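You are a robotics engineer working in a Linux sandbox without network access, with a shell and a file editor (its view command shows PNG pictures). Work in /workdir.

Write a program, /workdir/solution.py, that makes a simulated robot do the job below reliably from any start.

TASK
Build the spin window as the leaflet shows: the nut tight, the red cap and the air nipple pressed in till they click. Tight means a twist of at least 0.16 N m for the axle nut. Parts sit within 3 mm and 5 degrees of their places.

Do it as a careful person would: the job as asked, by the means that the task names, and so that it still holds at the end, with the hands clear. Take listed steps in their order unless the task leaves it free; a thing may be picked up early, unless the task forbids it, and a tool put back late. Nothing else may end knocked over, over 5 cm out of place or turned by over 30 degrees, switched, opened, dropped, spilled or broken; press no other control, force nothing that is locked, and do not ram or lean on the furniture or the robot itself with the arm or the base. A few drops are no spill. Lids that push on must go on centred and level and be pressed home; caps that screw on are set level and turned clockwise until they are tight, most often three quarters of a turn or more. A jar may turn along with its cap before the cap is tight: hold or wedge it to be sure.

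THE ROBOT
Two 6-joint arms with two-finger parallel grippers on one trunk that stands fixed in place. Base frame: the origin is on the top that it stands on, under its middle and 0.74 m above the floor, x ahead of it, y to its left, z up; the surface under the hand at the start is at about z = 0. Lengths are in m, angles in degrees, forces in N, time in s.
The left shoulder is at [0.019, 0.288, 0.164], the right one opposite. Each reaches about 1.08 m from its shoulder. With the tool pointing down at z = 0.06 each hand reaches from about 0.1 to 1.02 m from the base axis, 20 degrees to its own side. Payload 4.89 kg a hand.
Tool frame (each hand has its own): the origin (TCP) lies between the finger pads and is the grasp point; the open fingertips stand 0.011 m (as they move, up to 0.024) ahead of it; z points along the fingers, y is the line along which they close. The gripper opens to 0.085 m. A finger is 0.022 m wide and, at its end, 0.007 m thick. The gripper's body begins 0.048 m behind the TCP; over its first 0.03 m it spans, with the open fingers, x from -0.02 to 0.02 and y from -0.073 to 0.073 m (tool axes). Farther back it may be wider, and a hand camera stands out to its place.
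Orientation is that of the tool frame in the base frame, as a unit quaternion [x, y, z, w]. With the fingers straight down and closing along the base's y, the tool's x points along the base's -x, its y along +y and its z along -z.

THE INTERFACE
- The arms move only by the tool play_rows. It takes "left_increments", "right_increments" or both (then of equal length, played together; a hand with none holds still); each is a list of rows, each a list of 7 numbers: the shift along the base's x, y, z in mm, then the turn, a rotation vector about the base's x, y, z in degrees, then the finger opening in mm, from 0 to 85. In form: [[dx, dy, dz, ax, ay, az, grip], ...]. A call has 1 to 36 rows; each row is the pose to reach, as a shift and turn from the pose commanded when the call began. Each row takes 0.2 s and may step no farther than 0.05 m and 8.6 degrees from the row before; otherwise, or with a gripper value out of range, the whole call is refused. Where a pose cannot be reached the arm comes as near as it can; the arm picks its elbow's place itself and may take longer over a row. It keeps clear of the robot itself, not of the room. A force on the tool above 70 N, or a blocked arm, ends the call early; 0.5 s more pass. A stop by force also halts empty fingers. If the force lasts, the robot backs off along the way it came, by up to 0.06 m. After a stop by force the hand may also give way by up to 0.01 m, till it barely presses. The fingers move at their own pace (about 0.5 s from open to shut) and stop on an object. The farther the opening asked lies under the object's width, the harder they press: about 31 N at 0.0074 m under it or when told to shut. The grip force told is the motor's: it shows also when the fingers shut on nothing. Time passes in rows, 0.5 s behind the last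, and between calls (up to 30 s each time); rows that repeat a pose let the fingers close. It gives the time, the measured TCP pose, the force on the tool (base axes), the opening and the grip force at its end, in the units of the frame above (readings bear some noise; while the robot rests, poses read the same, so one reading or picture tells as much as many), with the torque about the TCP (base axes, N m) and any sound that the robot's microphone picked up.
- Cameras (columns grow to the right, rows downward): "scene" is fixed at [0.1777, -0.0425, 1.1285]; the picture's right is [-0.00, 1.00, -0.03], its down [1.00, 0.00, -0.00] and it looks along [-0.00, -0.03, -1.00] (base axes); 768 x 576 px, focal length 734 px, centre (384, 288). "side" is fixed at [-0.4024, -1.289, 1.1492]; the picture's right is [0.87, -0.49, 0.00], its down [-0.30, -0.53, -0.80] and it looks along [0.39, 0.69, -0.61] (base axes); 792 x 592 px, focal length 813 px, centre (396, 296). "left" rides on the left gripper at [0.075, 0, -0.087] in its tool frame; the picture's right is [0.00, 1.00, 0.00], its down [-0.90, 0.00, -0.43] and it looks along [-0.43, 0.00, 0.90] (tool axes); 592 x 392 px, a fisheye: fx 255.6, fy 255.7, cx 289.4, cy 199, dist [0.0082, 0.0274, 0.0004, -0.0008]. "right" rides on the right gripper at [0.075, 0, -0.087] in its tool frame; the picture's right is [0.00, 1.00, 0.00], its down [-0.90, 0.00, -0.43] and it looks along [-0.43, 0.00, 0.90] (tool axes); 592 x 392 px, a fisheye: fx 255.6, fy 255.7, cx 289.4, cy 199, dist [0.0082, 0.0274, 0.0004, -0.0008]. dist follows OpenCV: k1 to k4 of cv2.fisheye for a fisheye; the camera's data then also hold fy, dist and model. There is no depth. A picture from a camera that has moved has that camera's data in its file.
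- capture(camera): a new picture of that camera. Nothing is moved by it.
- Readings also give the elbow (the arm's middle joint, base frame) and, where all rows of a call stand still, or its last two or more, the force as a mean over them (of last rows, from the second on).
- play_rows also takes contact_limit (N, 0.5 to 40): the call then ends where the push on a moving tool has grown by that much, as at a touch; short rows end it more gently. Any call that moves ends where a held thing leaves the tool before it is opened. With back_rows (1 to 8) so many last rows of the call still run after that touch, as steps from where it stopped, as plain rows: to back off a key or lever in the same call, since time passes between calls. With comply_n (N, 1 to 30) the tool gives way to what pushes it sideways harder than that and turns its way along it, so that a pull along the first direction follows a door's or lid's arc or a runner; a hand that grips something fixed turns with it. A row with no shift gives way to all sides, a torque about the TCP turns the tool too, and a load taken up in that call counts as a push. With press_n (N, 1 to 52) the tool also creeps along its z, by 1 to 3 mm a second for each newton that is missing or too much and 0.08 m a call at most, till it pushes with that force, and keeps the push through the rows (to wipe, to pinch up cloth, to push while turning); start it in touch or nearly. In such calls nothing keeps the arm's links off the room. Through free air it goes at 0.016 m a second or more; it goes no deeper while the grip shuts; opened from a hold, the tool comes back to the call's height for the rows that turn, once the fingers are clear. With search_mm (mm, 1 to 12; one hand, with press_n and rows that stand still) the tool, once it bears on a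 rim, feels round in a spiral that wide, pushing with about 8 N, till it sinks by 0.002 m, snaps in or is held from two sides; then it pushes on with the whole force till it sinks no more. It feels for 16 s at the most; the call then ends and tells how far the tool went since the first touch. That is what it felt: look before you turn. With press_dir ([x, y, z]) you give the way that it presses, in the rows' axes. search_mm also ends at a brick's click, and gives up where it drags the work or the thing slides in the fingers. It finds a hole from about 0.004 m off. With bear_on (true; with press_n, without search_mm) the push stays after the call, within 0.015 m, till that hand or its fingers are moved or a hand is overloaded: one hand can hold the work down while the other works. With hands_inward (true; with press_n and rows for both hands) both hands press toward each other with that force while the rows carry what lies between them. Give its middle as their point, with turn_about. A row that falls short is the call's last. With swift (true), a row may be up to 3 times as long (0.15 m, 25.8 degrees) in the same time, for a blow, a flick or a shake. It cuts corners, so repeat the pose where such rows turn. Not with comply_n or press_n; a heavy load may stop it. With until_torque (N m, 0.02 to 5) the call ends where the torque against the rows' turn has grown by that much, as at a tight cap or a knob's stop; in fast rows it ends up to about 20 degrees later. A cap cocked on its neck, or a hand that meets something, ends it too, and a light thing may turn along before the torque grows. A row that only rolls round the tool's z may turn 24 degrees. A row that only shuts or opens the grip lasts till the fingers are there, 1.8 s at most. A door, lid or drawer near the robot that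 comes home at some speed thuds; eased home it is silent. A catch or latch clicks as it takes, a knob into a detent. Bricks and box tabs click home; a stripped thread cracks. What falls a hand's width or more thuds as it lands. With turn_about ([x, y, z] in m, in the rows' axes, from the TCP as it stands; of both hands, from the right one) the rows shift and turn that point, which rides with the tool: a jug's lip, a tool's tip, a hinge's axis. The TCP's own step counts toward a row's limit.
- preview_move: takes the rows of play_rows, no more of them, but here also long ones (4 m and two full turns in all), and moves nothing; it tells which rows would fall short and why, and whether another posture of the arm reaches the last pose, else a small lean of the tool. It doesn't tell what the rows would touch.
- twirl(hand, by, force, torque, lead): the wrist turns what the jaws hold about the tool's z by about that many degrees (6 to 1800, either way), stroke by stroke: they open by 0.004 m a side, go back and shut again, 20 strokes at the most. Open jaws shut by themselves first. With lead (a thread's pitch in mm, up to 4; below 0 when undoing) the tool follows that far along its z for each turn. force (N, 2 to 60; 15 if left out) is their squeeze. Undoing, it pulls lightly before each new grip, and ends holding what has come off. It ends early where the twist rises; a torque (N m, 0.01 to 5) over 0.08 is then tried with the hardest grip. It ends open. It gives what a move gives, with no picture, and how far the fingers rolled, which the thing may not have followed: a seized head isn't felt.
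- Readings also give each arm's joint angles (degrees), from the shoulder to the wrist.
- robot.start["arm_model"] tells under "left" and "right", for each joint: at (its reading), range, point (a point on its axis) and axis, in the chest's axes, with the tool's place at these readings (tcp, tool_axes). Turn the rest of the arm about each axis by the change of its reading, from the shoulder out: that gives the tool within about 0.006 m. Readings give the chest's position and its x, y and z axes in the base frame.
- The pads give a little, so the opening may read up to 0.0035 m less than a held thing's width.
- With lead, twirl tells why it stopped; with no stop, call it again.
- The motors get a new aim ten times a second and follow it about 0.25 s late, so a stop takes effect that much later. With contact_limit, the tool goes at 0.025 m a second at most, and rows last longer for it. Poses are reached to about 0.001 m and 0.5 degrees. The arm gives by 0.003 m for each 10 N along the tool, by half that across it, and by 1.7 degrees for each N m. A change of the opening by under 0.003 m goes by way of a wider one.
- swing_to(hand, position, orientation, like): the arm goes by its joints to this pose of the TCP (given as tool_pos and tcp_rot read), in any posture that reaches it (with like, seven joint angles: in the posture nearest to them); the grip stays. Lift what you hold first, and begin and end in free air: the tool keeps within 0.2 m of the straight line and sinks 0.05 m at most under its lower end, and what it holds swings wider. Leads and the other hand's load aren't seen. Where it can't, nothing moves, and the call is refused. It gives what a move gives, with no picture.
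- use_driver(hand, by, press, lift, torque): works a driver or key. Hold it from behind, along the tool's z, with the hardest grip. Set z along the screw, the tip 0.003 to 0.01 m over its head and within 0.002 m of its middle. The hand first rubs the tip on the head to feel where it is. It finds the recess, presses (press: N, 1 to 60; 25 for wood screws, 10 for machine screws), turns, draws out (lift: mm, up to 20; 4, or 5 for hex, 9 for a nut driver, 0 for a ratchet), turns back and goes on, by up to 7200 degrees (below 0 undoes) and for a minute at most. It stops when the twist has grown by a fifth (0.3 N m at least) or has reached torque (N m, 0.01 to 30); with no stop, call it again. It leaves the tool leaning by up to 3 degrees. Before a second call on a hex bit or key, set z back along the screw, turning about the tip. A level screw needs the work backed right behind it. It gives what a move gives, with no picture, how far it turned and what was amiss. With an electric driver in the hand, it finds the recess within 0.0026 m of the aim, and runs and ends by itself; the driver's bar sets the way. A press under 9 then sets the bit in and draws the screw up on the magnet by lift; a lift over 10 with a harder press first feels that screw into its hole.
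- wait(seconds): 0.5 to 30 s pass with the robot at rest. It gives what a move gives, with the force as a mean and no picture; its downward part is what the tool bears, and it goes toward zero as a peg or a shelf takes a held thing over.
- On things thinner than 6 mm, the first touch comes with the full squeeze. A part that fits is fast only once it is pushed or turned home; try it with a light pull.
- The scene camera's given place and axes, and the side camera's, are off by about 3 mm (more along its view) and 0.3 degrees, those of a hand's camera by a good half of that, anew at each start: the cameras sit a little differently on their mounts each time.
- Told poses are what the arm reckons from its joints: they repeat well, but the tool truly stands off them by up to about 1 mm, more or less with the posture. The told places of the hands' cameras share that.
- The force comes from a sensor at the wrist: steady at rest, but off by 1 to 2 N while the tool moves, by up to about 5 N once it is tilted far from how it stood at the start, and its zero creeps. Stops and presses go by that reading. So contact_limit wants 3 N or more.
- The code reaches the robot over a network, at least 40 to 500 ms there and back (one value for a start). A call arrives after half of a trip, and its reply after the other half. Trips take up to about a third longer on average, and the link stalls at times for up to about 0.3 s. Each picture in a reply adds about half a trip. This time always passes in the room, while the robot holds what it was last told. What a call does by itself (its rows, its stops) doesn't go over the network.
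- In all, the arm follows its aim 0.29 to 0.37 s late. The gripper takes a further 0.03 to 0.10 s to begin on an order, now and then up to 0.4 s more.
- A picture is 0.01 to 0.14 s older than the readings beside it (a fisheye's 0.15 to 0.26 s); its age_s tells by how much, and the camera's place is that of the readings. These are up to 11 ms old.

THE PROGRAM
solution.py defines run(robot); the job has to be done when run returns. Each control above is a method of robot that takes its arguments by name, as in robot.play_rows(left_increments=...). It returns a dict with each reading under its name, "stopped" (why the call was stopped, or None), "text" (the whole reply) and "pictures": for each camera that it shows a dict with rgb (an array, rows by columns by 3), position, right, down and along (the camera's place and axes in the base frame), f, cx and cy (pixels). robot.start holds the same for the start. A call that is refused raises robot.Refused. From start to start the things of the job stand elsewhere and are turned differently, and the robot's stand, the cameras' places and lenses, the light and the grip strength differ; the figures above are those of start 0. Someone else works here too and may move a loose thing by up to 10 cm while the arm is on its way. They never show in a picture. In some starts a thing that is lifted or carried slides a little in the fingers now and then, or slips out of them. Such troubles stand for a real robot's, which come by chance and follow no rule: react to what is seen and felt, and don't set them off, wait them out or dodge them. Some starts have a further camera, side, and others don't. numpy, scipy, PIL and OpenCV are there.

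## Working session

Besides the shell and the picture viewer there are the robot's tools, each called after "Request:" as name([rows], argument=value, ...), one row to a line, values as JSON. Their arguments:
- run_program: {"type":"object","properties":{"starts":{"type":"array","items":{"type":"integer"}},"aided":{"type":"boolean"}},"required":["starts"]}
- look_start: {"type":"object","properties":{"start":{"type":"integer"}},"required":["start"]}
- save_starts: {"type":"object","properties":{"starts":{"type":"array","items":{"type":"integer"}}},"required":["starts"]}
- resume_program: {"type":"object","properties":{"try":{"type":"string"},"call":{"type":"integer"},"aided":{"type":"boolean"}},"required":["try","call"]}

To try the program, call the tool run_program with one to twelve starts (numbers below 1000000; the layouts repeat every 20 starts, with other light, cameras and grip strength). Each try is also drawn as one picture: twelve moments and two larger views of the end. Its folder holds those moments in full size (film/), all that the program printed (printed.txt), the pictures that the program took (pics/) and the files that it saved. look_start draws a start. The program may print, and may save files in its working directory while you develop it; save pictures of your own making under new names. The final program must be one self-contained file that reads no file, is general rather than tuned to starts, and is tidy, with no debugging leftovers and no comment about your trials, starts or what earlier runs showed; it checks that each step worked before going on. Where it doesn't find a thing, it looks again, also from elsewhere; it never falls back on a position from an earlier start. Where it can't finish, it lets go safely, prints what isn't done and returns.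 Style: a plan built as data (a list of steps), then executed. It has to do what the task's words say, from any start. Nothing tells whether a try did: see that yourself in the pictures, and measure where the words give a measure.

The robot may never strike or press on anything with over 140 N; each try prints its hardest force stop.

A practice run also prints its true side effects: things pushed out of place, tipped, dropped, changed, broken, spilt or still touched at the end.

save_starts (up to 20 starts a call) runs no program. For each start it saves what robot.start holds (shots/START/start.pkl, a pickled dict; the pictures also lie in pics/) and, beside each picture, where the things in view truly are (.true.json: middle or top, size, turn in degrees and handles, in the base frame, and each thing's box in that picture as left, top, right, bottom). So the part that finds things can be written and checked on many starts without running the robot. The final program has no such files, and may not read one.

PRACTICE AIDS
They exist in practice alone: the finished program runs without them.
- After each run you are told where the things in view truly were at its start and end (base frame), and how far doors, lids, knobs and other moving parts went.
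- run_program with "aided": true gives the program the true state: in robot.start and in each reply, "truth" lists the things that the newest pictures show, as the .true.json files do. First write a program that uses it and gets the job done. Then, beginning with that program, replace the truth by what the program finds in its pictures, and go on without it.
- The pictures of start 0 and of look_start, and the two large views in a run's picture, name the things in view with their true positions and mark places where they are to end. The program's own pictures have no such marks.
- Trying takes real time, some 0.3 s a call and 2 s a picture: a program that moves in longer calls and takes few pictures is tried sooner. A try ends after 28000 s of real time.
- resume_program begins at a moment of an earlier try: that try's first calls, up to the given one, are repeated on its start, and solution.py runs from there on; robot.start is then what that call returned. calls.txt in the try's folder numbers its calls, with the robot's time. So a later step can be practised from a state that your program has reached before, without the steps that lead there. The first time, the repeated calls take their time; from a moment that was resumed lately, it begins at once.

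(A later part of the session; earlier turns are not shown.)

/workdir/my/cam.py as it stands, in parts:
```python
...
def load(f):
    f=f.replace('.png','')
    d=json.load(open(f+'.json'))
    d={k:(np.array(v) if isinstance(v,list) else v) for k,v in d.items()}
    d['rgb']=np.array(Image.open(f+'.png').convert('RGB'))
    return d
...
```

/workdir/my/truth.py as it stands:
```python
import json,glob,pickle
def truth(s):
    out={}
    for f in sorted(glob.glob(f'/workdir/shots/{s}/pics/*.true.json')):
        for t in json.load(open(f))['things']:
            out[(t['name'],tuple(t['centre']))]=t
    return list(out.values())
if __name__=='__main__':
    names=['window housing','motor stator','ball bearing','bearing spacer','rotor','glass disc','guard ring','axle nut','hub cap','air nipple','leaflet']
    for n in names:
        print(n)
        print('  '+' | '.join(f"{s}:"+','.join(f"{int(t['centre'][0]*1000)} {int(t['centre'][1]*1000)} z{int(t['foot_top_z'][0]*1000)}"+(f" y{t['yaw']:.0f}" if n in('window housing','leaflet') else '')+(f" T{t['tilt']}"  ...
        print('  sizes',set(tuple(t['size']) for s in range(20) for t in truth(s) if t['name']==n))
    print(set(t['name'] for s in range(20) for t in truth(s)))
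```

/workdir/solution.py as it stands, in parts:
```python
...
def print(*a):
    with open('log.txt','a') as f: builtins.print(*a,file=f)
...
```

```bash
cd /workdir; d=$(ls -d runs/* | tail -1); grep -v '^move.* \[\]' $d/log.txt | sed "s/('window housing', \[0.334, -0.104, 0.036\], \[0.0, 0.072\], -94.0, 0), //" | cut -c1-400
```

```text
twirl right [0.3349, -0.0842, 0.1044] F [0.1, -0.5, -0.7] T [0.08, -0.01, 0.0] gap 0.0445 0.1 t 561.9 ['fingers rolled: 900.0', 'strokes: 6']
stopped: None ['stopped', 'text', 'clock', 'chest position', 'chest axes', 'fingers rolled', 'strokes', 'truth', 'pictures']
[('window housing', [0.334, -0.104, 0.036], [0.0, 0.072], -93.0, 0), ('axle nut', [0.335, -0.084, 0.076], [0.06, 0.091], -114.0, 0)] 142.54319095611572
twirl right [0.3348, -0.0839, 0.1007] F [0.4, -0.8, -0.2] T [0.13, 0.04, -0.01] gap 0.0445 0.0 t 625.5 ['fingers rolled: 900.0', 'strokes: 6']
stopped: None ['stopped', 'text', 'clock', 'chest position', 'chest axes', 'fingers rolled', 'strokes', 'truth', 'pictures']
[('window housing', [0.333, -0.104, 0.036], [0.0, 0.072], -93.0, 0), ('axle nut', [0.334, -0.084, 0.072], [0.057, 0.088], 66.0, 0)] 281.45398926734924
twirl right [0.3349, -0.0844, 0.1002] F [0.7, -0.7, -0.5] T [0.11, 0.07, -0.01] gap 0.0445 0.1 t 650.0 ['fingers rolled: 79.0', 'strokes: 3', 'stopped: the twist at the wrist rose to the torque asked for']
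stopped: the twist at the wrist rose to the torque asked for ['stopped', 'text', 'clock', 'chest position', 'chest axes', 'fingers rolled', 'strokes', 'truth', 'pictures']
[('window housing', [0.333, -0.104, 0.036], [0.0, 0.072], -93.0, 0), ('axle nut', [0.334, -0.084, 0.072], [0.056, 0.088], -27.0, 0)] 350.162668466568
grip right [0.3349, -0.0844, 0.1003] F [0.3, -1.0, 0.1] T [0.16, 0.04, -0.01] gap 0.0288 27.4 t 652.8 []
wait right [0.3349, -0.0844, 0.1003] F [0.4, -1.0, 0.2] T [0.15, 0.04, 0.0] gap 0.0288 27.6 t 654.4 []
turn right [0.3348, -0.0844, 0.1003] F [1.0, -1.0, 0.0] T [0.1, 0.11, 0.42] gap 0.0291 28.2 t 655.7 []
wait right [0.3347, -0.0844, 0.1003] F [1.2, -1.5, 0.1] T [0.16, 0.14, 0.41] gap 0.0291 27.3 t 657.3 []
-14.250032697803595
[('window housing', [0.333, -0.104, 0.036], [0.0, 0.072], -93.0, 0), ('axle nut', [0.334, -0.084, 0.072], [0.056, 0.088], -27.0, 0)] 378.1380136013031
turn right [0.3347, -0.0844, 0.1003] F [0.7, -1.1, -0.2] T [0.13, 0.09, 0.37] gap 0.0296 28.8 t 659.9 []
wait right [0.3346, -0.0844, 0.1003] F [0.9, -1.1, -0.1] T [0.14, 0.1, 0.36] gap 0.0296 28.6 t 661.4 []
-17.37900566144501
[('window housing', [0.333, -0.104, 0.036], [0.0, 0.072], -93.0, 0), ('axle nut', [0.334, -0.084, 0.072], [0.056, 0.088], -27.0, 0)] 394.308678150177
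turn right [0.3346, -0.0844, 0.1002] F [0.3, -0.6, -1.0] T [0.05, 0.03, 0.34] gap 0.0296 29.3 t 664.0 []
wait right [0.3346, -0.0844, 0.1002] F [0.3, -0.5, -0.6] T [0.04, 0.01, 0.32] gap 0.0296 29.2 t 665.6 []
-20.619940796476858
[('window housing', [0.333, -0.104, 0.036], [0.0, 0.072], -93.0, 0), ('axle nut', [0.334, -0.084, 0.072], [0.056, 0.088], -27.0, 0)] 410.7815113067627
turn right [0.3345, -0.0843, 0.1002] F [0.8, -0.5, 0.1] T [0.06, 0.08, 0.3] gap 0.0301 29.5 t 668.2 []
wait right [0.3345, -0.0843, 0.1002] F [0.8, -0.7, 0.7] T [0.09, 0.08, 0.27] gap 0.0301 29.8 t 669.8 []
-23.65340784581418
[('window housing', [0.333, -0.104, 0.036], [0.0, 0.072], -93.0, 0), ('axle nut', [0.334, -0.084, 0.072], [0.056, 0.088], -27.0, 0)] 428.67659974098206
grip right [0.3345, -0.0843, 0.1002] F [0.3, -0.5, 0.6] T [0.07, 0.02, 0.0] gap 0.0451 0.0 t 672.6 []
[('window housing', [0.333, -0.104, 0.036], [0.0, 0.072], -93.0, 0), ('axle nut', [0.334, -0.084, 0.072], [0.056, 0.088], -27.0, 0)] 436.57078671455383
===== hub cap
grip right [0.4628, -0.1088, 0.0264] F [0.3, -0.6, 0.1] T [0.09, 0.01, 0.0] gap 0.0352 30.4 t 685.2 []
[('window housing', [0.333, -0.104, 0.036], [0.0, 0.072], -93.0, 0), ('hub cap', [0.336, -0.084, 0.104], [0.095, 0.113], 135.0, 0)] 466.6797425746918
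move [ 0.3354 -0.084   0.0948] right [0.3353, -0.0836, 0.1129] F [-0.3, -0.7, 0.5] T [0.1, 0.08, -0.02] gap 0.0352 30.2 t 694.1 ['stopped in row 7 (right hand): the force on the tool changed by as much as was asked']
[('window housing', [0.333, -0.104, 0.036], [0.0, 0.072], -93.0, 0), ('hub cap', [0.335, -0.084, 0.096], [0.087, 0.105], 135.0, 0)] 477.90870213508606
press6 right [0.3348, -0.0838, 0.1101] F [-2.8, -1.1, 1.6] T [0.13, 0.01, -0.01] gap 0.0352 30.3 t 696.7 []
[('window housing', [0.333, -0.104, 0.036], [0.0, 0.072], -93.0, 0), ('hub cap', [0.335, -0.084, 0.093], [0.084, 0.102], 135.0, 0)] 489.1836168766022
press12 right [0.3347, -0.0837, 0.1048] F [-4.4, -1.7, 3.6] T [0.15, 0.1, 0.0] gap 0.0352 30.6 t 699.3 []
[('window housing', [0.333, -0.104, 0.036], [0.0, 0.072], -93.0, 0), ('hub cap', [0.335, -0.084, 0.087], [0.078, 0.096], 135.0, 0)] 500.62194538116455
press20 right [0.3346, -0.0836, 0.1036] F [-8.2, -1.5, 17.1] T [0.09, 0.12, -0.03] gap 0.0352 30.5 t 701.9 ['heard: snap']
[('window housing', [0.333, -0.104, 0.036], [0.0, 0.072], -93.0, 0), ('hub cap', [0.334, -0.084, 0.086], [0.077, 0.095], 135.0, 0)] 514.0632586479187
press30 right [0.3344, -0.0834, 0.1014] F [-9.4, -3.4, 25.3] T [0.05, 0.24, -0.02] gap 0.0352 30.2 t 704.5 []
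[('window housing', [0.333, -0.104, 0.036], [0.0, 0.072], -93.0, 0), ('hub cap', [0.334, -0.084, 0.086], [0.077, 0.095], 135.0, 0)] 526.4142706394196
grip right [0.3343, -0.0834, 0.1013] F [0.7, -1.1, 0.0] T [0.17, 0.07, -0.01] gap 0.0445 0.1 t 708.4 []
[('window housing', [0.333, -0.104, 0.036], [0.0, 0.072], -93.0, 0), ('hub cap', [0.334, -0.084, 0.086], [0.077, 0.095], 135.0, 0)] 537.6085262298584
grip right [0.3362, -0.0844, 0.1306] F [0.4, -1.2, -1.0] T [0.17, 0.03, -0.02] gap 0.0 22.8 t 712.5 []
move [ 0.3354 -0.084   0.1   ] right [0.3364, -0.0842, 0.1188] F [0.6, -1.4, 0.6] T [0.19, 0.08, 0.0] gap 0.0 20.7 t 714.4 ['stopped in row 7 (right hand): the force on the tool changed by as much as was asked']
press20 right [0.3365, -0.0842, 0.1186] F [-4.2, -4.5, 21.9] T [0.04, 0.19, 0.01] gap 0.0 20.9 t 715.7 []
[('window housing', [0.333, -0.104, 0.036], [0.0, 0.072], -93.0, 0), ('hub cap', [0.334, -0.084, 0.086], [0.077, 0.095], 135.0, 0)] 555.3429183959961
press40 right [0.3367, -0.0841, 0.1185] F [-8.3, -7.4, 40.2] T [-0.02, 0.25, 0.02] gap 0.0 20.8 t 718.3 []
[('window housing', [0.333, -0.104, 0.036], [0.0, 0.072], -93.0, 0), ('hub cap', [0.334, -0.084, 0.086], [0.077, 0.095], 135.0, 0)] 567.2477962970734
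===== guard ring
grip right [0.4311, -0.4964, 0.0463] F [0.9, -1.0, 0.2] T [0.14, 0.08, -0.03] gap 0.0128 26.0 t 729.9 []
[('window housing', [0.333, -0.104, 0.036], [0.0, 0.072], -93.0, 0), ('guard ring', [0.371, -0.496, 0.123], [0.111, 0.136], -97.0, 0)] 595.4218401908875
[('window housing', [0.333, -0.104, 0.036], [0.0, 0.072], -93.0, 0), ('guard ring', [0.335, -0.084, 0.087], [0.075, 0.099], -97.0, 0)] 608.648868560791
move [ 0.3949 -0.084   0.0682] right [0.3955, -0.0842, 0.0897] F [0.0, -1.5, -1.5] T [0.22, -0.08, -0.01] gap 0.0128 25.2 t 743.5 ['stopped in row 15 (right hand): the force on the tool changed by as much as was asked']
[('window housing', [0.333, -0.104, 0.036], [0.0, 0.072], -93.0, 0), ('guard ring', [0.335, -0.084, 0.065], [0.051, 0.08], -97.0, 2)] 621.8949661254883
press right [0.3955, -0.0843, 0.0849] F [0.4, -1.2, 1.4] T [0.18, -0.03, 0.0] gap 0.0128 25.8 t 746.2 []
[('window housing', [0.333, -0.104, 0.036], [0.0, 0.072], -93.0, 0), ('guard ring', [0.335, -0.084, 0.06], [0.046, 0.075], -97.0, 2)] 633.4538106918335
grip right [0.3958, -0.0841, 0.0841] F [1.2, -0.8, 1.3] T [0.11, 0.06, 0.0] gap 0.0179 0.1 t 749.0 []
[('window housing', [0.333, -0.104, 0.036], [0.0, 0.072], -93.0, 0), ('guard ring', [0.334, -0.084, 0.054], [0.042, 0.066], -97.0, 0)] 646.5581212043762
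===== air nipple
grip right [0.2173, -0.1009, 0.0421] F [0.3, -0.1, -0.3] T [0.03, 0.02, -0.01] gap 0.0141 21.0 t 759.0 []
[('window housing', [0.333, -0.104, 0.036], [0.0, 0.072], -93.0, 0), ('air nipple', [0.329, -0.179, 0.059], [0.038, 0.08], 31.0, 0)] 673.4470896720886
move [ 0.3288 -0.1778  0.0542] right [0.329, -0.1776, 0.0624] F [-0.7, -0.3, -1.5] T [0.19, 0.01, -0.02] gap 0.0141 20.6 t 769.2 ['heard: snap', 'stopped in row 12 (right hand): the force on the tool changed by as much as was asked']
[('window housing', [0.333, -0.104, 0.036], [0.0, 0.072], -93.0, 0), ('air nipple', [0.329, -0.178, 0.041], [0.02, 0.062], 31.0, 0)] 689.2073559761047
press6 right [0.329, -0.1776, 0.0624] F [-3.4, -2.1, 8.8] T [0.16, 0.09, -0.04] gap 0.0141 21.0 t 771.8 []
[('window housing', [0.333, -0.104, 0.036], [0.0, 0.072], -93.0, 0), ('air nipple', [0.329, -0.178, 0.041], [0.02, 0.062], 31.0, 0)] 701.8525395393372
press12 right [0.329, -0.1776, 0.0624] F [-4.3, -2.7, 11.3] T [0.19, 0.1, -0.03] gap 0.0141 20.4 t 774.4 []
[('window housing', [0.333, -0.104, 0.036], [0.0, 0.072], -93.0, 0), ('air nipple', [0.329, -0.178, 0.041], [0.02, 0.062], 31.0, 0)] 714.848149061203
press20 right [0.3289, -0.1776, 0.0603] F [-4.7, -3.0, 16.2] T [0.22, 0.14, -0.02] gap 0.0141 20.6 t 777.0 []
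[('window housing', [0.333, -0.104, 0.036], [0.0, 0.072], -93.0, 0), ('air nipple', [0.329, -0.178, 0.041], [0.02, 0.062], 31.0, 0)] 728.1441197395325
press30 right [0.3291, -0.1773, 0.0582] F [-6.2, -1.1, 29.0] T [0.14, 0.23, -0.03] gap 0.0141 20.7 t 779.6 ['heard: pop']
[('window housing', [0.333, -0.104, 0.036], [0.0, 0.072], -93.0, 0), ('air nipple', [0.329, -0.178, 0.041], [0.02, 0.062], 31.0, 0)] 745.7234511375427
grip right [0.3291, -0.1773, 0.0582] F [0.4, -0.8, 0.2] T [0.12, 0.03, 0.0] gap 0.0221 0.0 t 783.3 []
[('window housing', [0.333, -0.104, 0.036], [0.0, 0.072], -93.0, 0), ('air nipple', [0.329, -0.178, 0.041], [0.02, 0.062], 31.0, 0)] 759.9478549957275
[('window housing', [0.333, -0.104, 0.036], [0.0, 0.072], -93.0, 0), ('air nipple', [0.329, -0.178, 0.041], [0.02, 0.062], 31.0, 0)] 764.1687231063843
real 764.169007062912
```

```bash
mkdir -p /workdir/src && cd /workdir
cat > src/a_head.py <<'E'
"""Builds the spin window: finds each part with the hand cameras and fits it as the leaflet shows.

Lengths are in metres and angles in degrees, unless a name or a comment says millimetres.
"""
from dataclasses import dataclass, field
from functools import lru_cache

import cv2
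import numpy as np
from scipy import ndimage
from scipy.optimize import least_squares
from scipy.spatial.transform import Rotation

MM = 0.001
UP = np.array([0.0, 0.0, 1.0])


class Setback(Exception):
    """An action did not have its effect; the step can be tried again."""


# ---------------------------------------------------------------- geometry

def turn(vector):
    return Rotation.from_rotvec(vector, degrees=True).as_matrix()


def heading(angle):
    angle = np.radians(angle)
    return np.stack([np.cos(angle), np.sin(angle), np.zeros_like(angle)], -1)


def bearing(vector):
    return np.degrees(np.arctan2(vector[1], vector[0]))


def wrap(angle):
    return (angle + 180) % 360 - 180


def length(vector):
    return np.linalg.norm(vector, axis=-1)


def unit(vector):
    return vector / (length(vector)[..., None] + 1e-12)


def swing(source, target):
    """The shortest rotation vector that takes one direction to another."""
    normal = np.cross(source, target)
    return unit(normal) * np.degrees(np.arctan2(length(normal), np.dot(source, target)))


def at_height(point, z):
    return np.array([point[0], point[1], z])


# ---------------------------------------------------------------- the robot's build

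HANDS = ("left", "right")
OTHER = {"left": "right", "right": "left"}
INWARD = {"left": -1, "right": 1}
DOWN = np.diag([-1.0, 1.0, -1.0])
CAMERA_PLACE = np.array([0.075, 0.0, -0.087])
CAMERA_AXES = unit(np.array([[0.0, 1.0, 0.0], [-0.903, 0.0, -0.43], [-0.43, 0.0, 0.903]])).T
WRIST_BEHIND_TOOL = 0.242
WRIST_BESIDE_ARM = 0.127
OPEN = 0.085


def fingertip(gap):
    """How far the fingertips stand ahead of the TCP at this opening."""
    return 0.011 + 0.965 * (np.sqrt(0.05715 ** 2 - (gap / 2 - 0.0075) ** 2) - 0.0452) * 1.16


@dataclass
class Pose:
    """A tool pose: the TCP and the tool's axes as columns."""
    place: np.ndarray
    axes: np.ndarray

    @staticmethod
    def down(place, yaw):
        return Pose(np.array(place, float), turn(UP * yaw) @ DOWN)

    @staticmethod
    def of(numbers):
        """From place, lean (two numbers) and yaw."""
        return Pose(numbers[:3], turn([*numbers[3:5], 0]) @ turn(UP * numbers[5]) @ DOWN)

    @property
    def lean(self):
        return swing(-UP, self.axes[:, 2])

    @property
    def yaw(self):
        return bearing(-turn(-self.lean) @ self.axes[:, 0])

    def shifted(self, shift):
        return Pose(self.place + shift, self.axes)

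    def backed(self, distance):
        return self.shifted(-distance * self.axes[:, 2])

    def to_base(self, points):
        return self.place + np.asarray(points) @ self.axes.T

E
cat > src/d_motion.py <<'E'

# ---------------------------------------------------------------- moving the arms

class Arms:
    """Moves the two arms and keeps their newest readings."""

    def __init__(self, robot):
        self.robot = robot
        self.reading = robot.wait(seconds=0.5)
        self.sounds = []
        chest = np.array(self.reading["chest position"])
        model = robot.start["arm_model"]
        self.base = {hand: at_height(chest + model[hand]["point"][0], 0) for hand in HANDS}
        self.opening = {hand: min(self.gap(hand), OPEN) for hand in HANDS}

    def pose(self, hand):
        axes = Rotation.from_quat(self.reading[f"{hand}_tcp_rot"]).as_matrix()
        return Pose(np.array(self.reading[f"{hand}_tool_pos"]), axes)

    def gap(self, hand):
        return self.reading[f"{hand}_finger_gap"]

    def force(self, hand):
        return np.array(self.reading[f"{hand}_force"])

    def twist(self, hand):
        return self.reading[f"{hand}_wrist_torque"][2]

    def wrist_offset(self, hand, pose):
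        return at_height(pose.backed(WRIST_BEHIND_TOOL).place, 0) - self.base[hand]

    def pan(self, hand, pose):
        """The direction in which the arm points when the tool has this pose."""
        offset = self.wrist_offset(hand, pose)
        aside = np.degrees(np.arcsin(min(1.0, WRIST_BESIDE_ARM / length(offset))))
        return wrap(bearing(offset) - INWARD[hand] * aside)

    def roll(self, hand, pose):
        """How far the last joint is turned from its middle at this pose."""
        return wrap(pose.yaw - self.pan(hand, pose))

    def numbers(self, hand, pose):
        """Place, lean and a yaw that follows the joints, so that poses can be blended."""
        return np.r_[pose.place, pose.lean[:2], self.pan(hand, pose) + self.roll(hand, pose)]

    def in_range(self, hand, pose):
        """A quick test of reach; the robot's own preview has the last word."""
        radius = length(self.wrist_offset(hand, pose))
        height = pose.backed(WRIST_BEHIND_TOOL).place[2] - WRIST_BEHIND_TOOL
        nearest = np.interp(height, [-0.05, 0.02, 0.06], [0.32, 0.26, 0.225])
        farthest = np.interp(height, [0.03, 0.15, 0.3], [0.905, 0.88, 0.81])
        return nearest < radius < farthest and abs(self.roll(hand, pose)) < 160

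    def rows(self, hand, poses, step):
        """Rows that lead through the poses, easing in and out."""
        start = self.pose(hand)
        keys = np.array([self.numbers(hand, pose) for pose in [start, *poses]])
        legs = np.diff(keys, axis=0)
        effort = np.maximum(length(legs[:, :3]) / step, (length(legs[:, 3:5]) + abs(legs[:, 5])) / 8)
        effort = np.r_[0, np.cumsum(effort + 1e-9)]
        paces = np.ones(int(np.ceil(effort[-1])))
        if len(paces) > 1:
            paces = np.r_[0.5, paces[1:], 0.5]
        rows, before = [], np.zeros(3)
        for share in np.cumsum(paces) / paces.sum():
            pose = Pose.of(np.array([np.interp(share * effort[-1], effort, key) for key in keys.T]))
            vector = Rotation.from_matrix(pose.axes @ start.axes.T).as_rotvec(degrees=True)
            before = min(vector, vector - 360 * unit(vector), key=lambda way: length(way - before))
            rows.append(self.row(hand, pose.place - start.place, before))
        return rows

    def row(self, hand, shift=(0, 0, 0), vector=(0, 0, 0)):
        return [float(value) for value in (*np.divide(shift, MM), *vector, self.opening[hand] / MM)]

    def note(self, reply):
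        self.reading = reply
        self.sounds += [line for line in reply["text"].splitlines() if line.startswith("heard")]
        return reply

    def play(self, hand, rows, **options):
        """Plays rows; gives the reason if the call was stopped."""
        return self.note(self.robot.play_rows(**{f"{hand}_increments": rows}, **options))["stopped"]

    def rest(self, seconds=0.5):
        self.note(self.robot.wait(seconds=seconds))

    def grip(self, hand, opening):
        self.opening[hand] = float(np.clip(opening, 0, OPEN))
        self.play(hand, [self.row(hand)] * 2)

    def follow(self, hand, poses, step=0.045, **options):
        """Moves through the poses, in as many calls as it takes; gives the reason of a stop."""
        rows = np.array(self.rows(hand, poses, step))
        while len(rows):
            now, rows = rows[:36], rows[36:]
            stopped = self.play(hand, now.tolist(), **options)
            if stopped:
                return stopped
            for row in rows:
                row[:3] -= now[-1, :3]
                row[3:6] = Rotation.from_matrix(turn(row[3:6]) @ turn(-now[-1, 3:6])).as_rotvec(degrees=True)
        return None

    def move(self, hand, *poses, step=0.045):
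        """Moves through free air, and checks that the tool got there."""
        stopped = self.follow(hand, poses, step)
        if stopped or length(self.pose(hand).place - poses[-1].place) > 0.006:
            raise Setback(f"the {hand} arm did not arrive ({stopped or 'out of reach'})")

    def feel(self, hand, pose, force=4.0, step=0.004):
        """Moves slowly to the pose; tells whether something was touched on the way."""
        return bool(self.follow(hand, [pose], step, contact_limit=force))

    def route(self, hand, start, goal, height):
        """Up to the height, across (round the arm's own foot and the camera pole), and down."""
        ends = [pose.shifted(UP * max(0.0, height - pose.place[2])) for pose in (start, goal)]
        across = np.linspace(*(self.numbers(hand, pose) for pose in ends), 9)[1:-1]
        nearest = min(0.27, *(length(self.wrist_offset(hand, pose)) + 0.01 for pose in ends))
        poses = []
        for pose in map(Pose.of, across):
            offset = self.wrist_offset(hand, pose)
            pose = pose.shifted(unit(offset) * max(0.0, nearest - length(offset)))
            if length(goal.place[:2] - start.place[:2]) > 0.1:
                pose.place[0] = max(pose.place[0], 0.13 - abs(pose.place[1]))
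            poses.append(pose)
        return [ends[0], *poses, ends[1], goal]

    def travel(self, hand, goal, height, step=0.045):
        self.move(hand, *self.route(hand, self.pose(hand), goal, height), step=step)

    def can_follow(self, hand, poses):
        """Asks the robot whether the arm gets through these poses without meeting itself."""
        rows = self.rows(hand, poses, 0.03)
        picks = np.unique(np.linspace(0, len(rows) - 1, 36).round().astype(int))
        try:
            reply = self.robot.preview_move(**{f"{hand}_increments": [rows[k] for k in picks]})
        except self.robot.Refused:
            return False
        return "fall short" not in reply["text"]

    def circling(self, hand, angle, radius=0.36):
        """A pose on the circle round the arm's foot; the angle counts away from the other arm."""
        place = self.base[hand] + radius * heading(-INWARD[hand] * angle) + 0.27 * UP
        return Pose.down(place, INWARD[hand] * (20 - angle))

    def is_parked(self, hand):
        return abs(self.pan(hand, self.pose(hand))) > 100

    def park(self, hand):
        """Swings the arm round to the back, which leaves the whole bench to the other one."""
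        if not self.is_parked(hand):
            arc = [self.circling(hand, angle) for angle in range(0, 121, 20)]
            way = self.route(hand, self.pose(hand), arc[0], 0.16)
            self.move(hand, *way, *arc[1:], self.circling(hand, 150, 0.46))

    def unpark(self, hand):
        if self.is_parked(hand):
            self.move(hand, *(self.circling(hand, angle) for angle in range(120, -1, -20)))

    def take_turn(self, hand):
        self.park(OTHER[hand])
        self.unpark(hand)

E
cat > src/dev_rec.py <<'E'

# ---- dev: recording proxy
import pickle, time, builtins, traceback
_T0 = time.time()
def log(*a):
    with open('log.txt', 'a') as f: builtins.print(*a, file=f)
class Rec:
    def __init__(s, robot):
        s._r = robot; s.Refused = robot.Refused; s.start = dict(robot.start); s.n = 0
        if 'arm_model' not in s.start:
            s.start['arm_model'] = {'left': {'point': [[0.06, 0.42, 0]]}, 'right': {'point': [[0.06, -0.42, 0]]}}
        s.last = None; s.tag = ''; s.truth = None
    def __getattr__(s, name):
        def call(**kw):
            s.n += 1
            try: r = getattr(s._r, name)(**kw)
            except s.Refused as e:
                log(f'  #{s.n} {name} REFUSED {e}'); raise
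            if name == 'capture':
                h = kw['camera']; c = r['pictures'][h]; s.truth = r.get('truth')
                d = {k: v for k, v in c.items() if k != 'rgb'}
                d['png'] = cv2.imencode('.png', c['rgb'])[1]
                with open('views.pkl', 'ab') as f: pickle.dump(dict(n=s.n, hand=h, pic=d, reading=s.last, tag=s.tag, truth=r.get('truth')), f)
                log(f'  #{s.n} capture {h} {s.tag}')
            elif name == 'preview_move':
                log(f'  #{s.n} preview', r['text'][:60], r['text'].partition('(')[2][:70])
            else:
                s.last = {k: v for k, v in r.items() if k.startswith(('left_', 'right_'))}
                hs = [h for h in HANDS if h + '_increments' in kw or kw.get('hand') == h] or getattr(s, 'hs', []) if 'hs' in s.__dict__ or name != 'wait' else []
                s.hs = hs
                extra = [l.split('; the commanded')[0].replace('the force on the tool changed by as much as was asked', 'touch') for l in r['text'].split('\n') if not l.startswith(('clock', 'left_', 'right_', 'chest', 'left joints', 'right joints'))]
                opts = {k: v for k, v in kw.items() if not k.endswith('increments') and k != 'seconds'}
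                for h in hs:
                    rows = kw.get(h + '_increments')
                    log(f"  #{s.n} t={r['clock']} {name[:4]} {h[0]}", f'{len(rows)}x{np.round(rows[-1], 1).tolist()}' if rows else '', opts or '', '->', (np.array(r[h + '_tool_pos']) * 1000).round(1).tolist(),
                        'F', r[h + '_force'], 'Tz', r[h + '_wrist_torque'][2], 'g', round(r[h + '_finger_gap'] * 1000, 1), r[h + '_finger_force'], *extra)
            return r
        return call
E
cat > src/dev_collect.py <<'E'

SURVEY = {"right": [(0.35, -0.50), (0.30, -0.32), (0.38, -0.12), (0.28, 0.05), (0.18, -0.16)],
          "left": [(0.33, 0.42), (0.36, 0.26), (0.38, 0.08), (0.18, 0.0), (0.18, 0.18)]}
def run(robot):
    robot = Rec(robot); arms = Arms(robot); T = {}
    def snap(h, tag):
        arms.rest(); robot.tag = tag; r = robot.capture(camera=h)
        for t in r['truth']:
            if t['name'] != 'ball bearing' or t['name'] not in T: T[t['name']] = t
    for h in HANDS:
        p = arms.pose(h); arms.move(h, Pose(at_height(p.place, max(0.3, p.place[2])), p.axes), Pose.down([0.38, -INWARD[h] * 0.45, 0.28], 0))
    for h in HANDS:
        if h == 'right': arms.park('left')
        for x, y in SURVEY[h]:
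            arms.travel(h, Pose.down([x, y, 0.21], 90 * INWARD[h]), 0.2); snap(h, 'survey')
        t = T['window housing']; ax = np.array(t['centre'])
        for yaw in (90, 0, -70):
            arms.travel(h, Pose.down(at_height(ax + 0.02 * heading(yaw * INWARD[h]), 0.14), yaw * INWARD[h]), 0.14); snap(h, 'calib')
    for h in ('right', 'left'):
        arms.take_turn(h)
        for name in ['motor stator', 'ball bearing', 'bearing spacer', 'rotor', 'air nipple', 'hub cap', 'axle nut', 'glass disc', 'guard ring']:
            t = T[name]; c = np.array(t['centre']); top = t['foot_top_z'][1]
            near = 'left' if c[1] > 0 else 'right'
            hh = near if arms.in_range(near, Pose.down(at_height(c, 0.03), 0)) else OTHER[near]
            if hh != h: continue
            for yaw in np.array([45, 90, 0, 135, -45, 180]) * INWARD[h]:
                a = Pose.down(at_height(c + 0.055 * heading(yaw), 0.11), yaw); b = Pose.down(at_height(c, top + 0.04), yaw)
                way = arms.route(h, arms.pose(h), a, 0.12)
                if a.place[0] < max(0.40, c[0] + 0.01) and arms.in_range(h, a) and arms.in_range(h, b) and arms.can_follow(h, way + [b]):
                    try:
                        arms.move(h, *way); snap(h, 'a ' + name); arms.move(h, Pose.down(at_height(c, 0.11), yaw), b); snap(h, 'b ' + name)
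                    except Setback as e: log('SETBACK', e)
                    break
            else: log('NOWAY', name)
    arms.travel(h, Pose.down([0.3, 0, 0.15], -45), 0.15)
    for d in [(0.3, 0, 0)] * 3 + [(-0.3, 0, 0)] * 3 + [(0, 0.3, 0)] * 2 + [(0, -0.3, 0)] * 2 + [(0, 0, -10)] * 3:
        arms.play(h, [arms.row(h, np.array(d) * MM)])
    log('real', time.time() - _T0)
E
python3 - <<'E'
import numpy as np
from scipy.optimize import least_squares
g=np.array([85.1,60.5,45.1,28.5,4.8]); t=np.array([11,19.2,22.1,24.0,24.3])
s=least_squares(lambda x:x[0]+np.sqrt(57.15**2-(g/2-x[1])**2)-t,[-30,5]); print(s.x,s.fun)
E
```

```text
[-32.59075171   5.75325269] [ 0.13706423 -0.15712051 -0.06482582 -0.07590601  0.16078811]
```

```bash
cd /workdir && python3 - <<'E'
import re
s=open('src/a_head.py').read()
s=re.sub(r"    return 0.011 \+ 0.965.*","    return np.sqrt(0.05715 ** 2 - (gap / 2 - 0.00575) ** 2) - 0.0326",s)
open('src/a_head.py','w').write(s)
s=open('src/dev_rec.py').read()
s=re.sub(r" or getattr\(s, 'hs', \[\]\) if .*"," or s.hs",s).replace("s.last = None;","s.last = None; s.hs = [];")
open('src/dev_rec.py','w').write(s)
E
cat src/a_head.py src/d_motion.py src/dev_rec.py src/dev_collect.py > solution.py; python3 -c "import solution"
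```

```text
(no output)
```

Request:
run_program(starts=[38,26], aided=true)

```text
start 38: the program ran to its end; ended at 147 s after 127 calls; force stops 0; side effects: none; picture: runs/009_start38/film.png
truly, at the start (base frame, m): window housing middle [0.249, -0.063, 0.036], turned -7.0 degrees; motor stator middle [0.459, 0.158, 0.007], turned 158.0 degrees; ball bearing middle [0.235, 0.075, 0.018], turned -90.0 degrees; bearing spacer middle [0.305, 0.075, 0.02], turned -90.0 degrees; ball bearing middle [0.235, 0.138, 0.018], turned -90.0 degrees; rotor middle [0.204, 0.239, 0.033], turned -144.0 degrees; glass disc middle [0.355, -0.292, 0.022], turned -90.0 degrees; guard ring middle [0.332, -0.468, 0.02], turned -105.0 degrees; axle nut middle [0.19, -0.242, 0.024], turned 123.0 degrees; hub cap middle [0.205, -0.436, 0.017], turned 44.0 degrees; air nipple middle [0.404, -0.133, 0.021], turned -92.0 degrees; leaflet middle [0.586, -0.106, 0.133], turned -94.0 degrees; blue t-shirt middle [0.569, -0.493, 0.044], its own corners (two of the hem, then the upper outer ends) [[0.568, -0.37, 0.002], [0.576, -0.512, 0.001], [0.473, -0.392, 0.001], [0.626, -0.422, 0.001]], the middle of its top edge [0.535, -0.63, 0.005], 13% lying open; grey t-shirt middle [0.564, 0.302, 0.054], its own corners (two of the hem, then the upper outer ends) [[0.535, 0.214, 0.002], [0.553, 0.262, 0.001], [0.626, 0.199, 0.017], [0.607, 0.229, 0.005]], the middle of its top edge [0.569, 0.331, 0.098], 10% lying open; motor board middle [0.305, 0.135, 0.011], turned -90.0 degrees; glass board middle [0.305, -0.37, 0.01], turned -90.0 degrees
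truly, at the end (base frame, m): window housing middle [0.249, -0.063, 0.036], turned -7.0 degrees; motor stator middle [0.459, 0.158, 0.007], turned 158.0 degrees; ball bearing middle [0.235, 0.075, 0.018], turned -90.0 degrees; bearing spacer middle [0.305, 0.075, 0.02], turned -90.0 degrees; ball bearing middle [0.235, 0.138, 0.018], turned -90.0 degrees; rotor middle [0.204, 0.239, 0.033], turned -144.0 degrees; glass disc middle [0.355, -0.292, 0.022], turned -90.0 degrees; guard ring middle [0.332, -0.468, 0.02], turned -105.0 degrees; axle nut middle [0.19, -0.242, 0.024], turned 123.0 degrees; hub cap middle [0.205, -0.436, 0.017], turned 44.0 degrees; air nipple middle [0.404, -0.133, 0.021], turned -92.0 degrees; motor board middle [0.305, 0.135, 0.011], turned -90.0 degrees; leaflet middle [0.586, -0.106, 0.133], turned -94.0 degrees; glass board middle [0.305, -0.37, 0.01], turned -90.0 degrees; grey t-shirt middle [0.564, 0.302, 0.054], its own corners (two of the hem, then the upper outer ends) [[0.535, 0.214, 0.002], [0.553, 0.262, 0.001], [0.626, 0.199, 0.017], [0.607, 0.229, 0.005]], the middle of its top edge [0.569, 0.331, 0.098], 10% lying open

start 26: the program ran to its end; ended at 158 s after 131 calls; force stops 0; side effects: none; picture: runs/009_start26/film.png
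truly, at the start (base frame, m): window housing middle [0.34, 0.061, 0.036], turned -87.0 degrees; motor stator middle [0.367, 0.423, 0.007], turned 66.0 degrees; ball bearing middle [0.285, 0.225, 0.018], turned -90.0 degrees; bearing spacer middle [0.355, 0.225, 0.02], turned -90.0 degrees; ball bearing middle [0.285, 0.288, 0.018], turned -90.0 degrees; rotor middle [0.208, 0.086, 0.027], turned 24.0 degrees; glass disc middle [0.167, -0.25, 0.012], turned 63.0 degrees; guard ring middle [0.351, -0.349, 0.02], turned -115.0 degrees; axle nut middle [0.493, 0.045, 0.016], turned 99.0 degrees; hub cap middle [0.23, -0.071, 0.014], turned -89.0 degrees; air nipple middle [0.169, 0.213, 0.021], turned 43.0 degrees; grey t-shirt middle [0.614, 0.452, 0.054], its own corners (two of the hem, then the upper outer ends) [[0.585, 0.364, 0.002], [0.603, 0.412, 0.001], [0.676, 0.349, 0.017], [0.657, 0.379, 0.005]], the middle of its top edge [0.619, 0.481, 0.098], 10% lying open; leaflet middle [0.648, 0.062, 0.133], turned -96.0 degrees; glass board middle [0.328, -0.229, 0.01], turned -94.0 degrees; motor board middle [0.355, 0.285, 0.011], turned -90.0 degrees; blue t-shirt middle [0.619, -0.343, 0.044], its own corners (two of the hem, then the upper outer ends) [[0.618, -0.22, 0.002], [0.626, -0.362, 0.001], [0.523, -0.242, 0.001], [0.676, -0.272, 0.001]], the middle of its top edge [0.585, -0.48, 0.005], 13% lying open
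truly, at the end (base frame, m): window housing middle [0.34, 0.061, 0.036], turned -87.0 degrees; motor stator middle [0.367, 0.423, 0.007], turned 66.0 degrees; ball bearing middle [0.285, 0.225, 0.018], turned -90.0 degrees; bearing spacer middle [0.355, 0.225, 0.02], turned -90.0 degrees; ball bearing middle [0.285, 0.288, 0.018], turned -90.0 degrees; rotor middle [0.208, 0.086, 0.027], turned 24.0 degrees; glass disc middle [0.167, -0.25, 0.012], turned 63.0 degrees; guard ring middle [0.351, -0.349, 0.02], turned -115.0 degrees; axle nut middle [0.493, 0.045, 0.016], turned 99.0 degrees; hub cap middle [0.23, -0.071, 0.014], turned -89.0 degrees; air nipple middle [0.169, 0.213, 0.021], turned 43.0 degrees; glass board middle [0.328, -0.229, 0.01], turned -94.0 degrees; motor board middle [0.355, 0.285, 0.011], turned -90.0 degrees; leaflet middle [0.648, 0.062, 0.133], turned -96.0 degrees
```

```bash
cd /workdir; for d in $(ls -d runs/* | tail -2); do echo $d; grep -E 'NOWAY|SETB|REFU|short|stopp|real' $d/log.txt | cut -c1-250; done; tail -15 $d/log.txt | cut -c1-150
```

```text
runs/009_start26
real 226.55739879608154
runs/009_start38
  #104 preview left hand would fall short: row 21, 22, 23 (row 21: the arm  row 21: the arm would meet the other arm; short by 0.004 m and 0.0 deg
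  #105 preview left hand would fall short: row 21, 22 (row 21: the arm woul row 21: the arm would meet the other arm; short by 0.007 m and 0.0 deg
  #106 preview left hand would fall short: row 19, 20, 21, 22, 23, 24 (row  row 19: the arm would meet the other arm; short by 0.03 m and 8.0 degr
NOWAY hub cap
real 209.16115975379944
  #114 t=135.7 play l 9x[109.9, 242.4, 69.8, 0.0, 0.0, 0.2, 85.0]  -> [300.2, 0.5, 150.0] F [-0.4, -0.7, -0.2] Tz 0.02 g 85.1 0.0
  #115 t=136.6 play l 1x[0.3, 0.0, 0.0, 0.0, 0.0, 0.0, 85.0]  -> [300.3, 0.2, 149.9] F [-0.4, -0.1, 0.1] Tz 0.02 g 85.1 0.0
  #116 t=137.5 play l 1x[0.3, 0.0, 0.0, 0.0, 0.0, 0.0, 85.0]  -> [300.3, 0.2, 149.9] F [0.0, -0.8, -0.3] Tz 0.02 g 85.1 0.0
  #117 t=138.3 play l 1x[0.3, 0.0, 0.0, 0.0, 0.0, 0.0, 85.0]  -> [301.2, 0.1, 149.8] F [0.1, -0.4, -0.1] Tz 0.01 g 85.1 0.0
  #118 t=139.2 play l 1x[-0.3, 0.0, 0.0, 0.0, 0.0, 0.0, 85.0]  -> [301.2, 0.1, 149.8] F [-0.3, -0.6, 0.0] Tz 0.01 g 85.1 0.0
  #119 t=140.1 play l 1x[-0.3, 0.0, 0.0, 0.0, 0.0, 0.0, 85.0]  -> [300.3, 0.4, 150.0] F [-0.1, -0.3, -0.1] Tz 0.01 g 85.1 0.1
  #120 t=140.9 play l 1x[-0.3, 0.0, 0.0, 0.0, 0.0, 0.0, 85.0]  -> [300.4, 0.4, 149.9] F [0.0, -0.5, 0.0] Tz 0.02 g 85.1 0.0
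  #121 t=141.8 play l 1x[0.0, 0.3, 0.0, 0.0, 0.0, 0.0, 85.0]  -> [300.3, 0.4, 150.0] F [0.1, -0.3, 0.2] Tz 0.01 g 85.1 0.2
  #122 t=142.6 play l 1x[0.0, 0.3, 0.0, 0.0, 0.0, 0.0, 85.0]  -> [300.4, 0.4, 150.0] F [0.0, -0.5, -0.1] Tz 0.02 g 85.1 0.0
  #123 t=143.5 play l 1x[0.0, -0.3, 0.0, 0.0, 0.0, 0.0, 85.0]  -> [300.4, 0.4, 150.0] F [0.2, -0.3, 0.2] Tz 0.03 g 85.1 0.1
  #124 t=144.4 play l 1x[0.0, -0.3, 0.0, 0.0, 0.0, 0.0, 85.0]  -> [300.4, 0.4, 150.0] F [0.2, -0.4, 0.1] Tz 0.01 g 85.1 0.0
  #125 t=145.2 play l 1x[0.0, 0.0, -10.0, 0.0, 0.0, 0.0, 85.0]  -> [300.5, 0.2, 140.1] F [0.1, -0.4, 0.3] Tz 0.02 g 85.1 0.0
  #126 t=146.1 play l 1x[0.0, 0.0, -10.0, 0.0, 0.0, 0.0, 85.0]  -> [300.4, 0.2, 129.9] F [0.5, -0.4, 0.3] Tz 0.01 g 85.1 0.0
  #127 t=146.9 play l 1x[0.0, 0.0, -10.0, 0.0, 0.0, 0.0, 85.0]  -> [300.2, 0.1, 119.9] F [0.1, -0.3, 0.6] Tz 0.01 g 85.1 0.1
real 209.16115975379944
```

View /workdir/runs/009_start38/film.png

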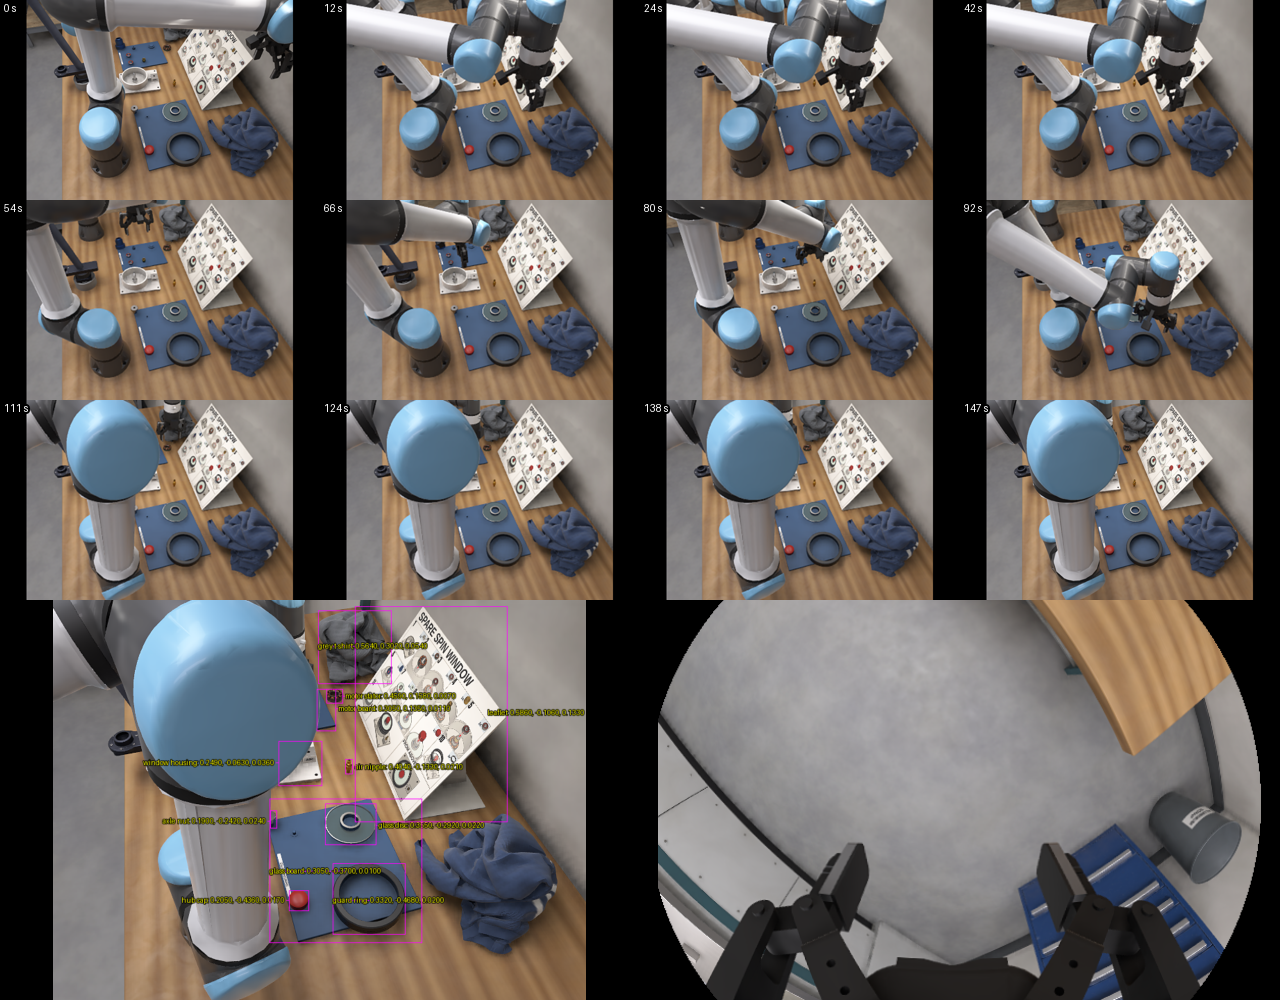

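```bash
cd /workdir; grep -n -A8 '#101 ' runs/009_start38/log.txt | cut -c1-200; python3 -c "
import pickle
f=open('runs/009_start38/views.pkl','rb')
while 1:
    try: v=pickle.load(f)
    except EOFError: break
print(v['reading'])"
```

```text
100:  #101 t=125.3 play l 4x[-39.0, 39.0, -44.4, 0.3, -0.2, -0.2, 85.0]  -> [305.1, 75.0, 65.3] F [-0.4, -0.2, 0.5] Tz 0.03 g 85.1 0.0
101-  #102 t=126.4 wait l   -> [305.0, 75.1, 65.5] F [-0.1, 0.1, 0.2] Tz 0.02 g 85.1 0.0
102-  #103 capture left b bearing spacer
103-  #104 preview left hand would fall short: row 21, 22, 23 (row 21: the arm  row 21: the arm would meet the other arm; short by 0.004 m and 0.0 deg
104-  #105 preview left hand would fall short: row 21, 22 (row 21: the arm woul row 21: the arm would meet the other arm; short by 0.007 m and 0.0 deg
105-  #106 preview left hand would fall short: row 19, 20, 21, 22, 23, 24 (row  row 19: the arm would meet the other arm; short by 0.03 m and 8.0 degr
106-NOWAY hub cap
107-  #107 preview every row is in reach 
108-  #108 t=129.7 play l 11x[-76.1, -356.0, 44.5, -0.1, -0.1, 0.3, 85.0]  -> [228.3, -281.0, 109.5] F [0.1, -0.2, 0.2] Tz 0.02 g 85.1 0.1
{'left_tool_pos': [0.1901, -0.2424, 0.0802], 'left_tcp_rot': [0.384, 0.923, 0.0, 0.0], 'left_force': [0.2, -0.2, 0.2], 'left_mean force': [0.08, -0.13, 0.24], 'left_wrist_torque': [0.04, 0.01, 0.01], 'left_finger_gap': 0.0851, 'left_finger_force': 0.0, 'left_joint angles': [67.4, 32.1, 0.0, 88.9, 121.0, 90.0, 22.2], 'left_elbow': [0.14, 0.209, 0.5239], 'right_tool_pos': [-0.3379, -0.6499, 0.2694], 'right_tcp_rot': [0.907, 0.422, 0.0, 0.002], 'right_force': [0.3, 0.1, 0.0], 'right_mean force': [0.43, 0.05, 0.09], 'right_wrist_torque': [-0.02, 0.05, -0.01], 'right_finger_gap': 0.0851, 'right_finger_force': 0.3, 'right_joint angles':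 [-167.0, -6.1, 0.0, 107.2, 101.0, 89.8, -37.0], 'right_elbow': [0.106, -0.4171, 0.5869]}
```

```bash
cd /workdir && sed -i 's/self.circling(hand, 150, 0.46)/self.circling(hand, 148, 0.52)/' src/d_motion.py && python3 - <<'E'
s=open('/workdir/src/dev_collect.py').read()
i=s.index("    arms.travel(h, Pose.down([0.3, 0, 0.15], -45)"); j=s.index("    log('real'")
s=s[:i]+s[j:]
s=s.replace("        arms.take_turn(h)\n","        arms.take_turn(h); arms.grip(h, 0.055)\n")
open('/workdir/src/dev_collect.py','w').write(s)
E
cat src/a_head.py src/d_motion.py src/dev_rec.py src/dev_collect.py > solution.py
```

```text
(no output)
```

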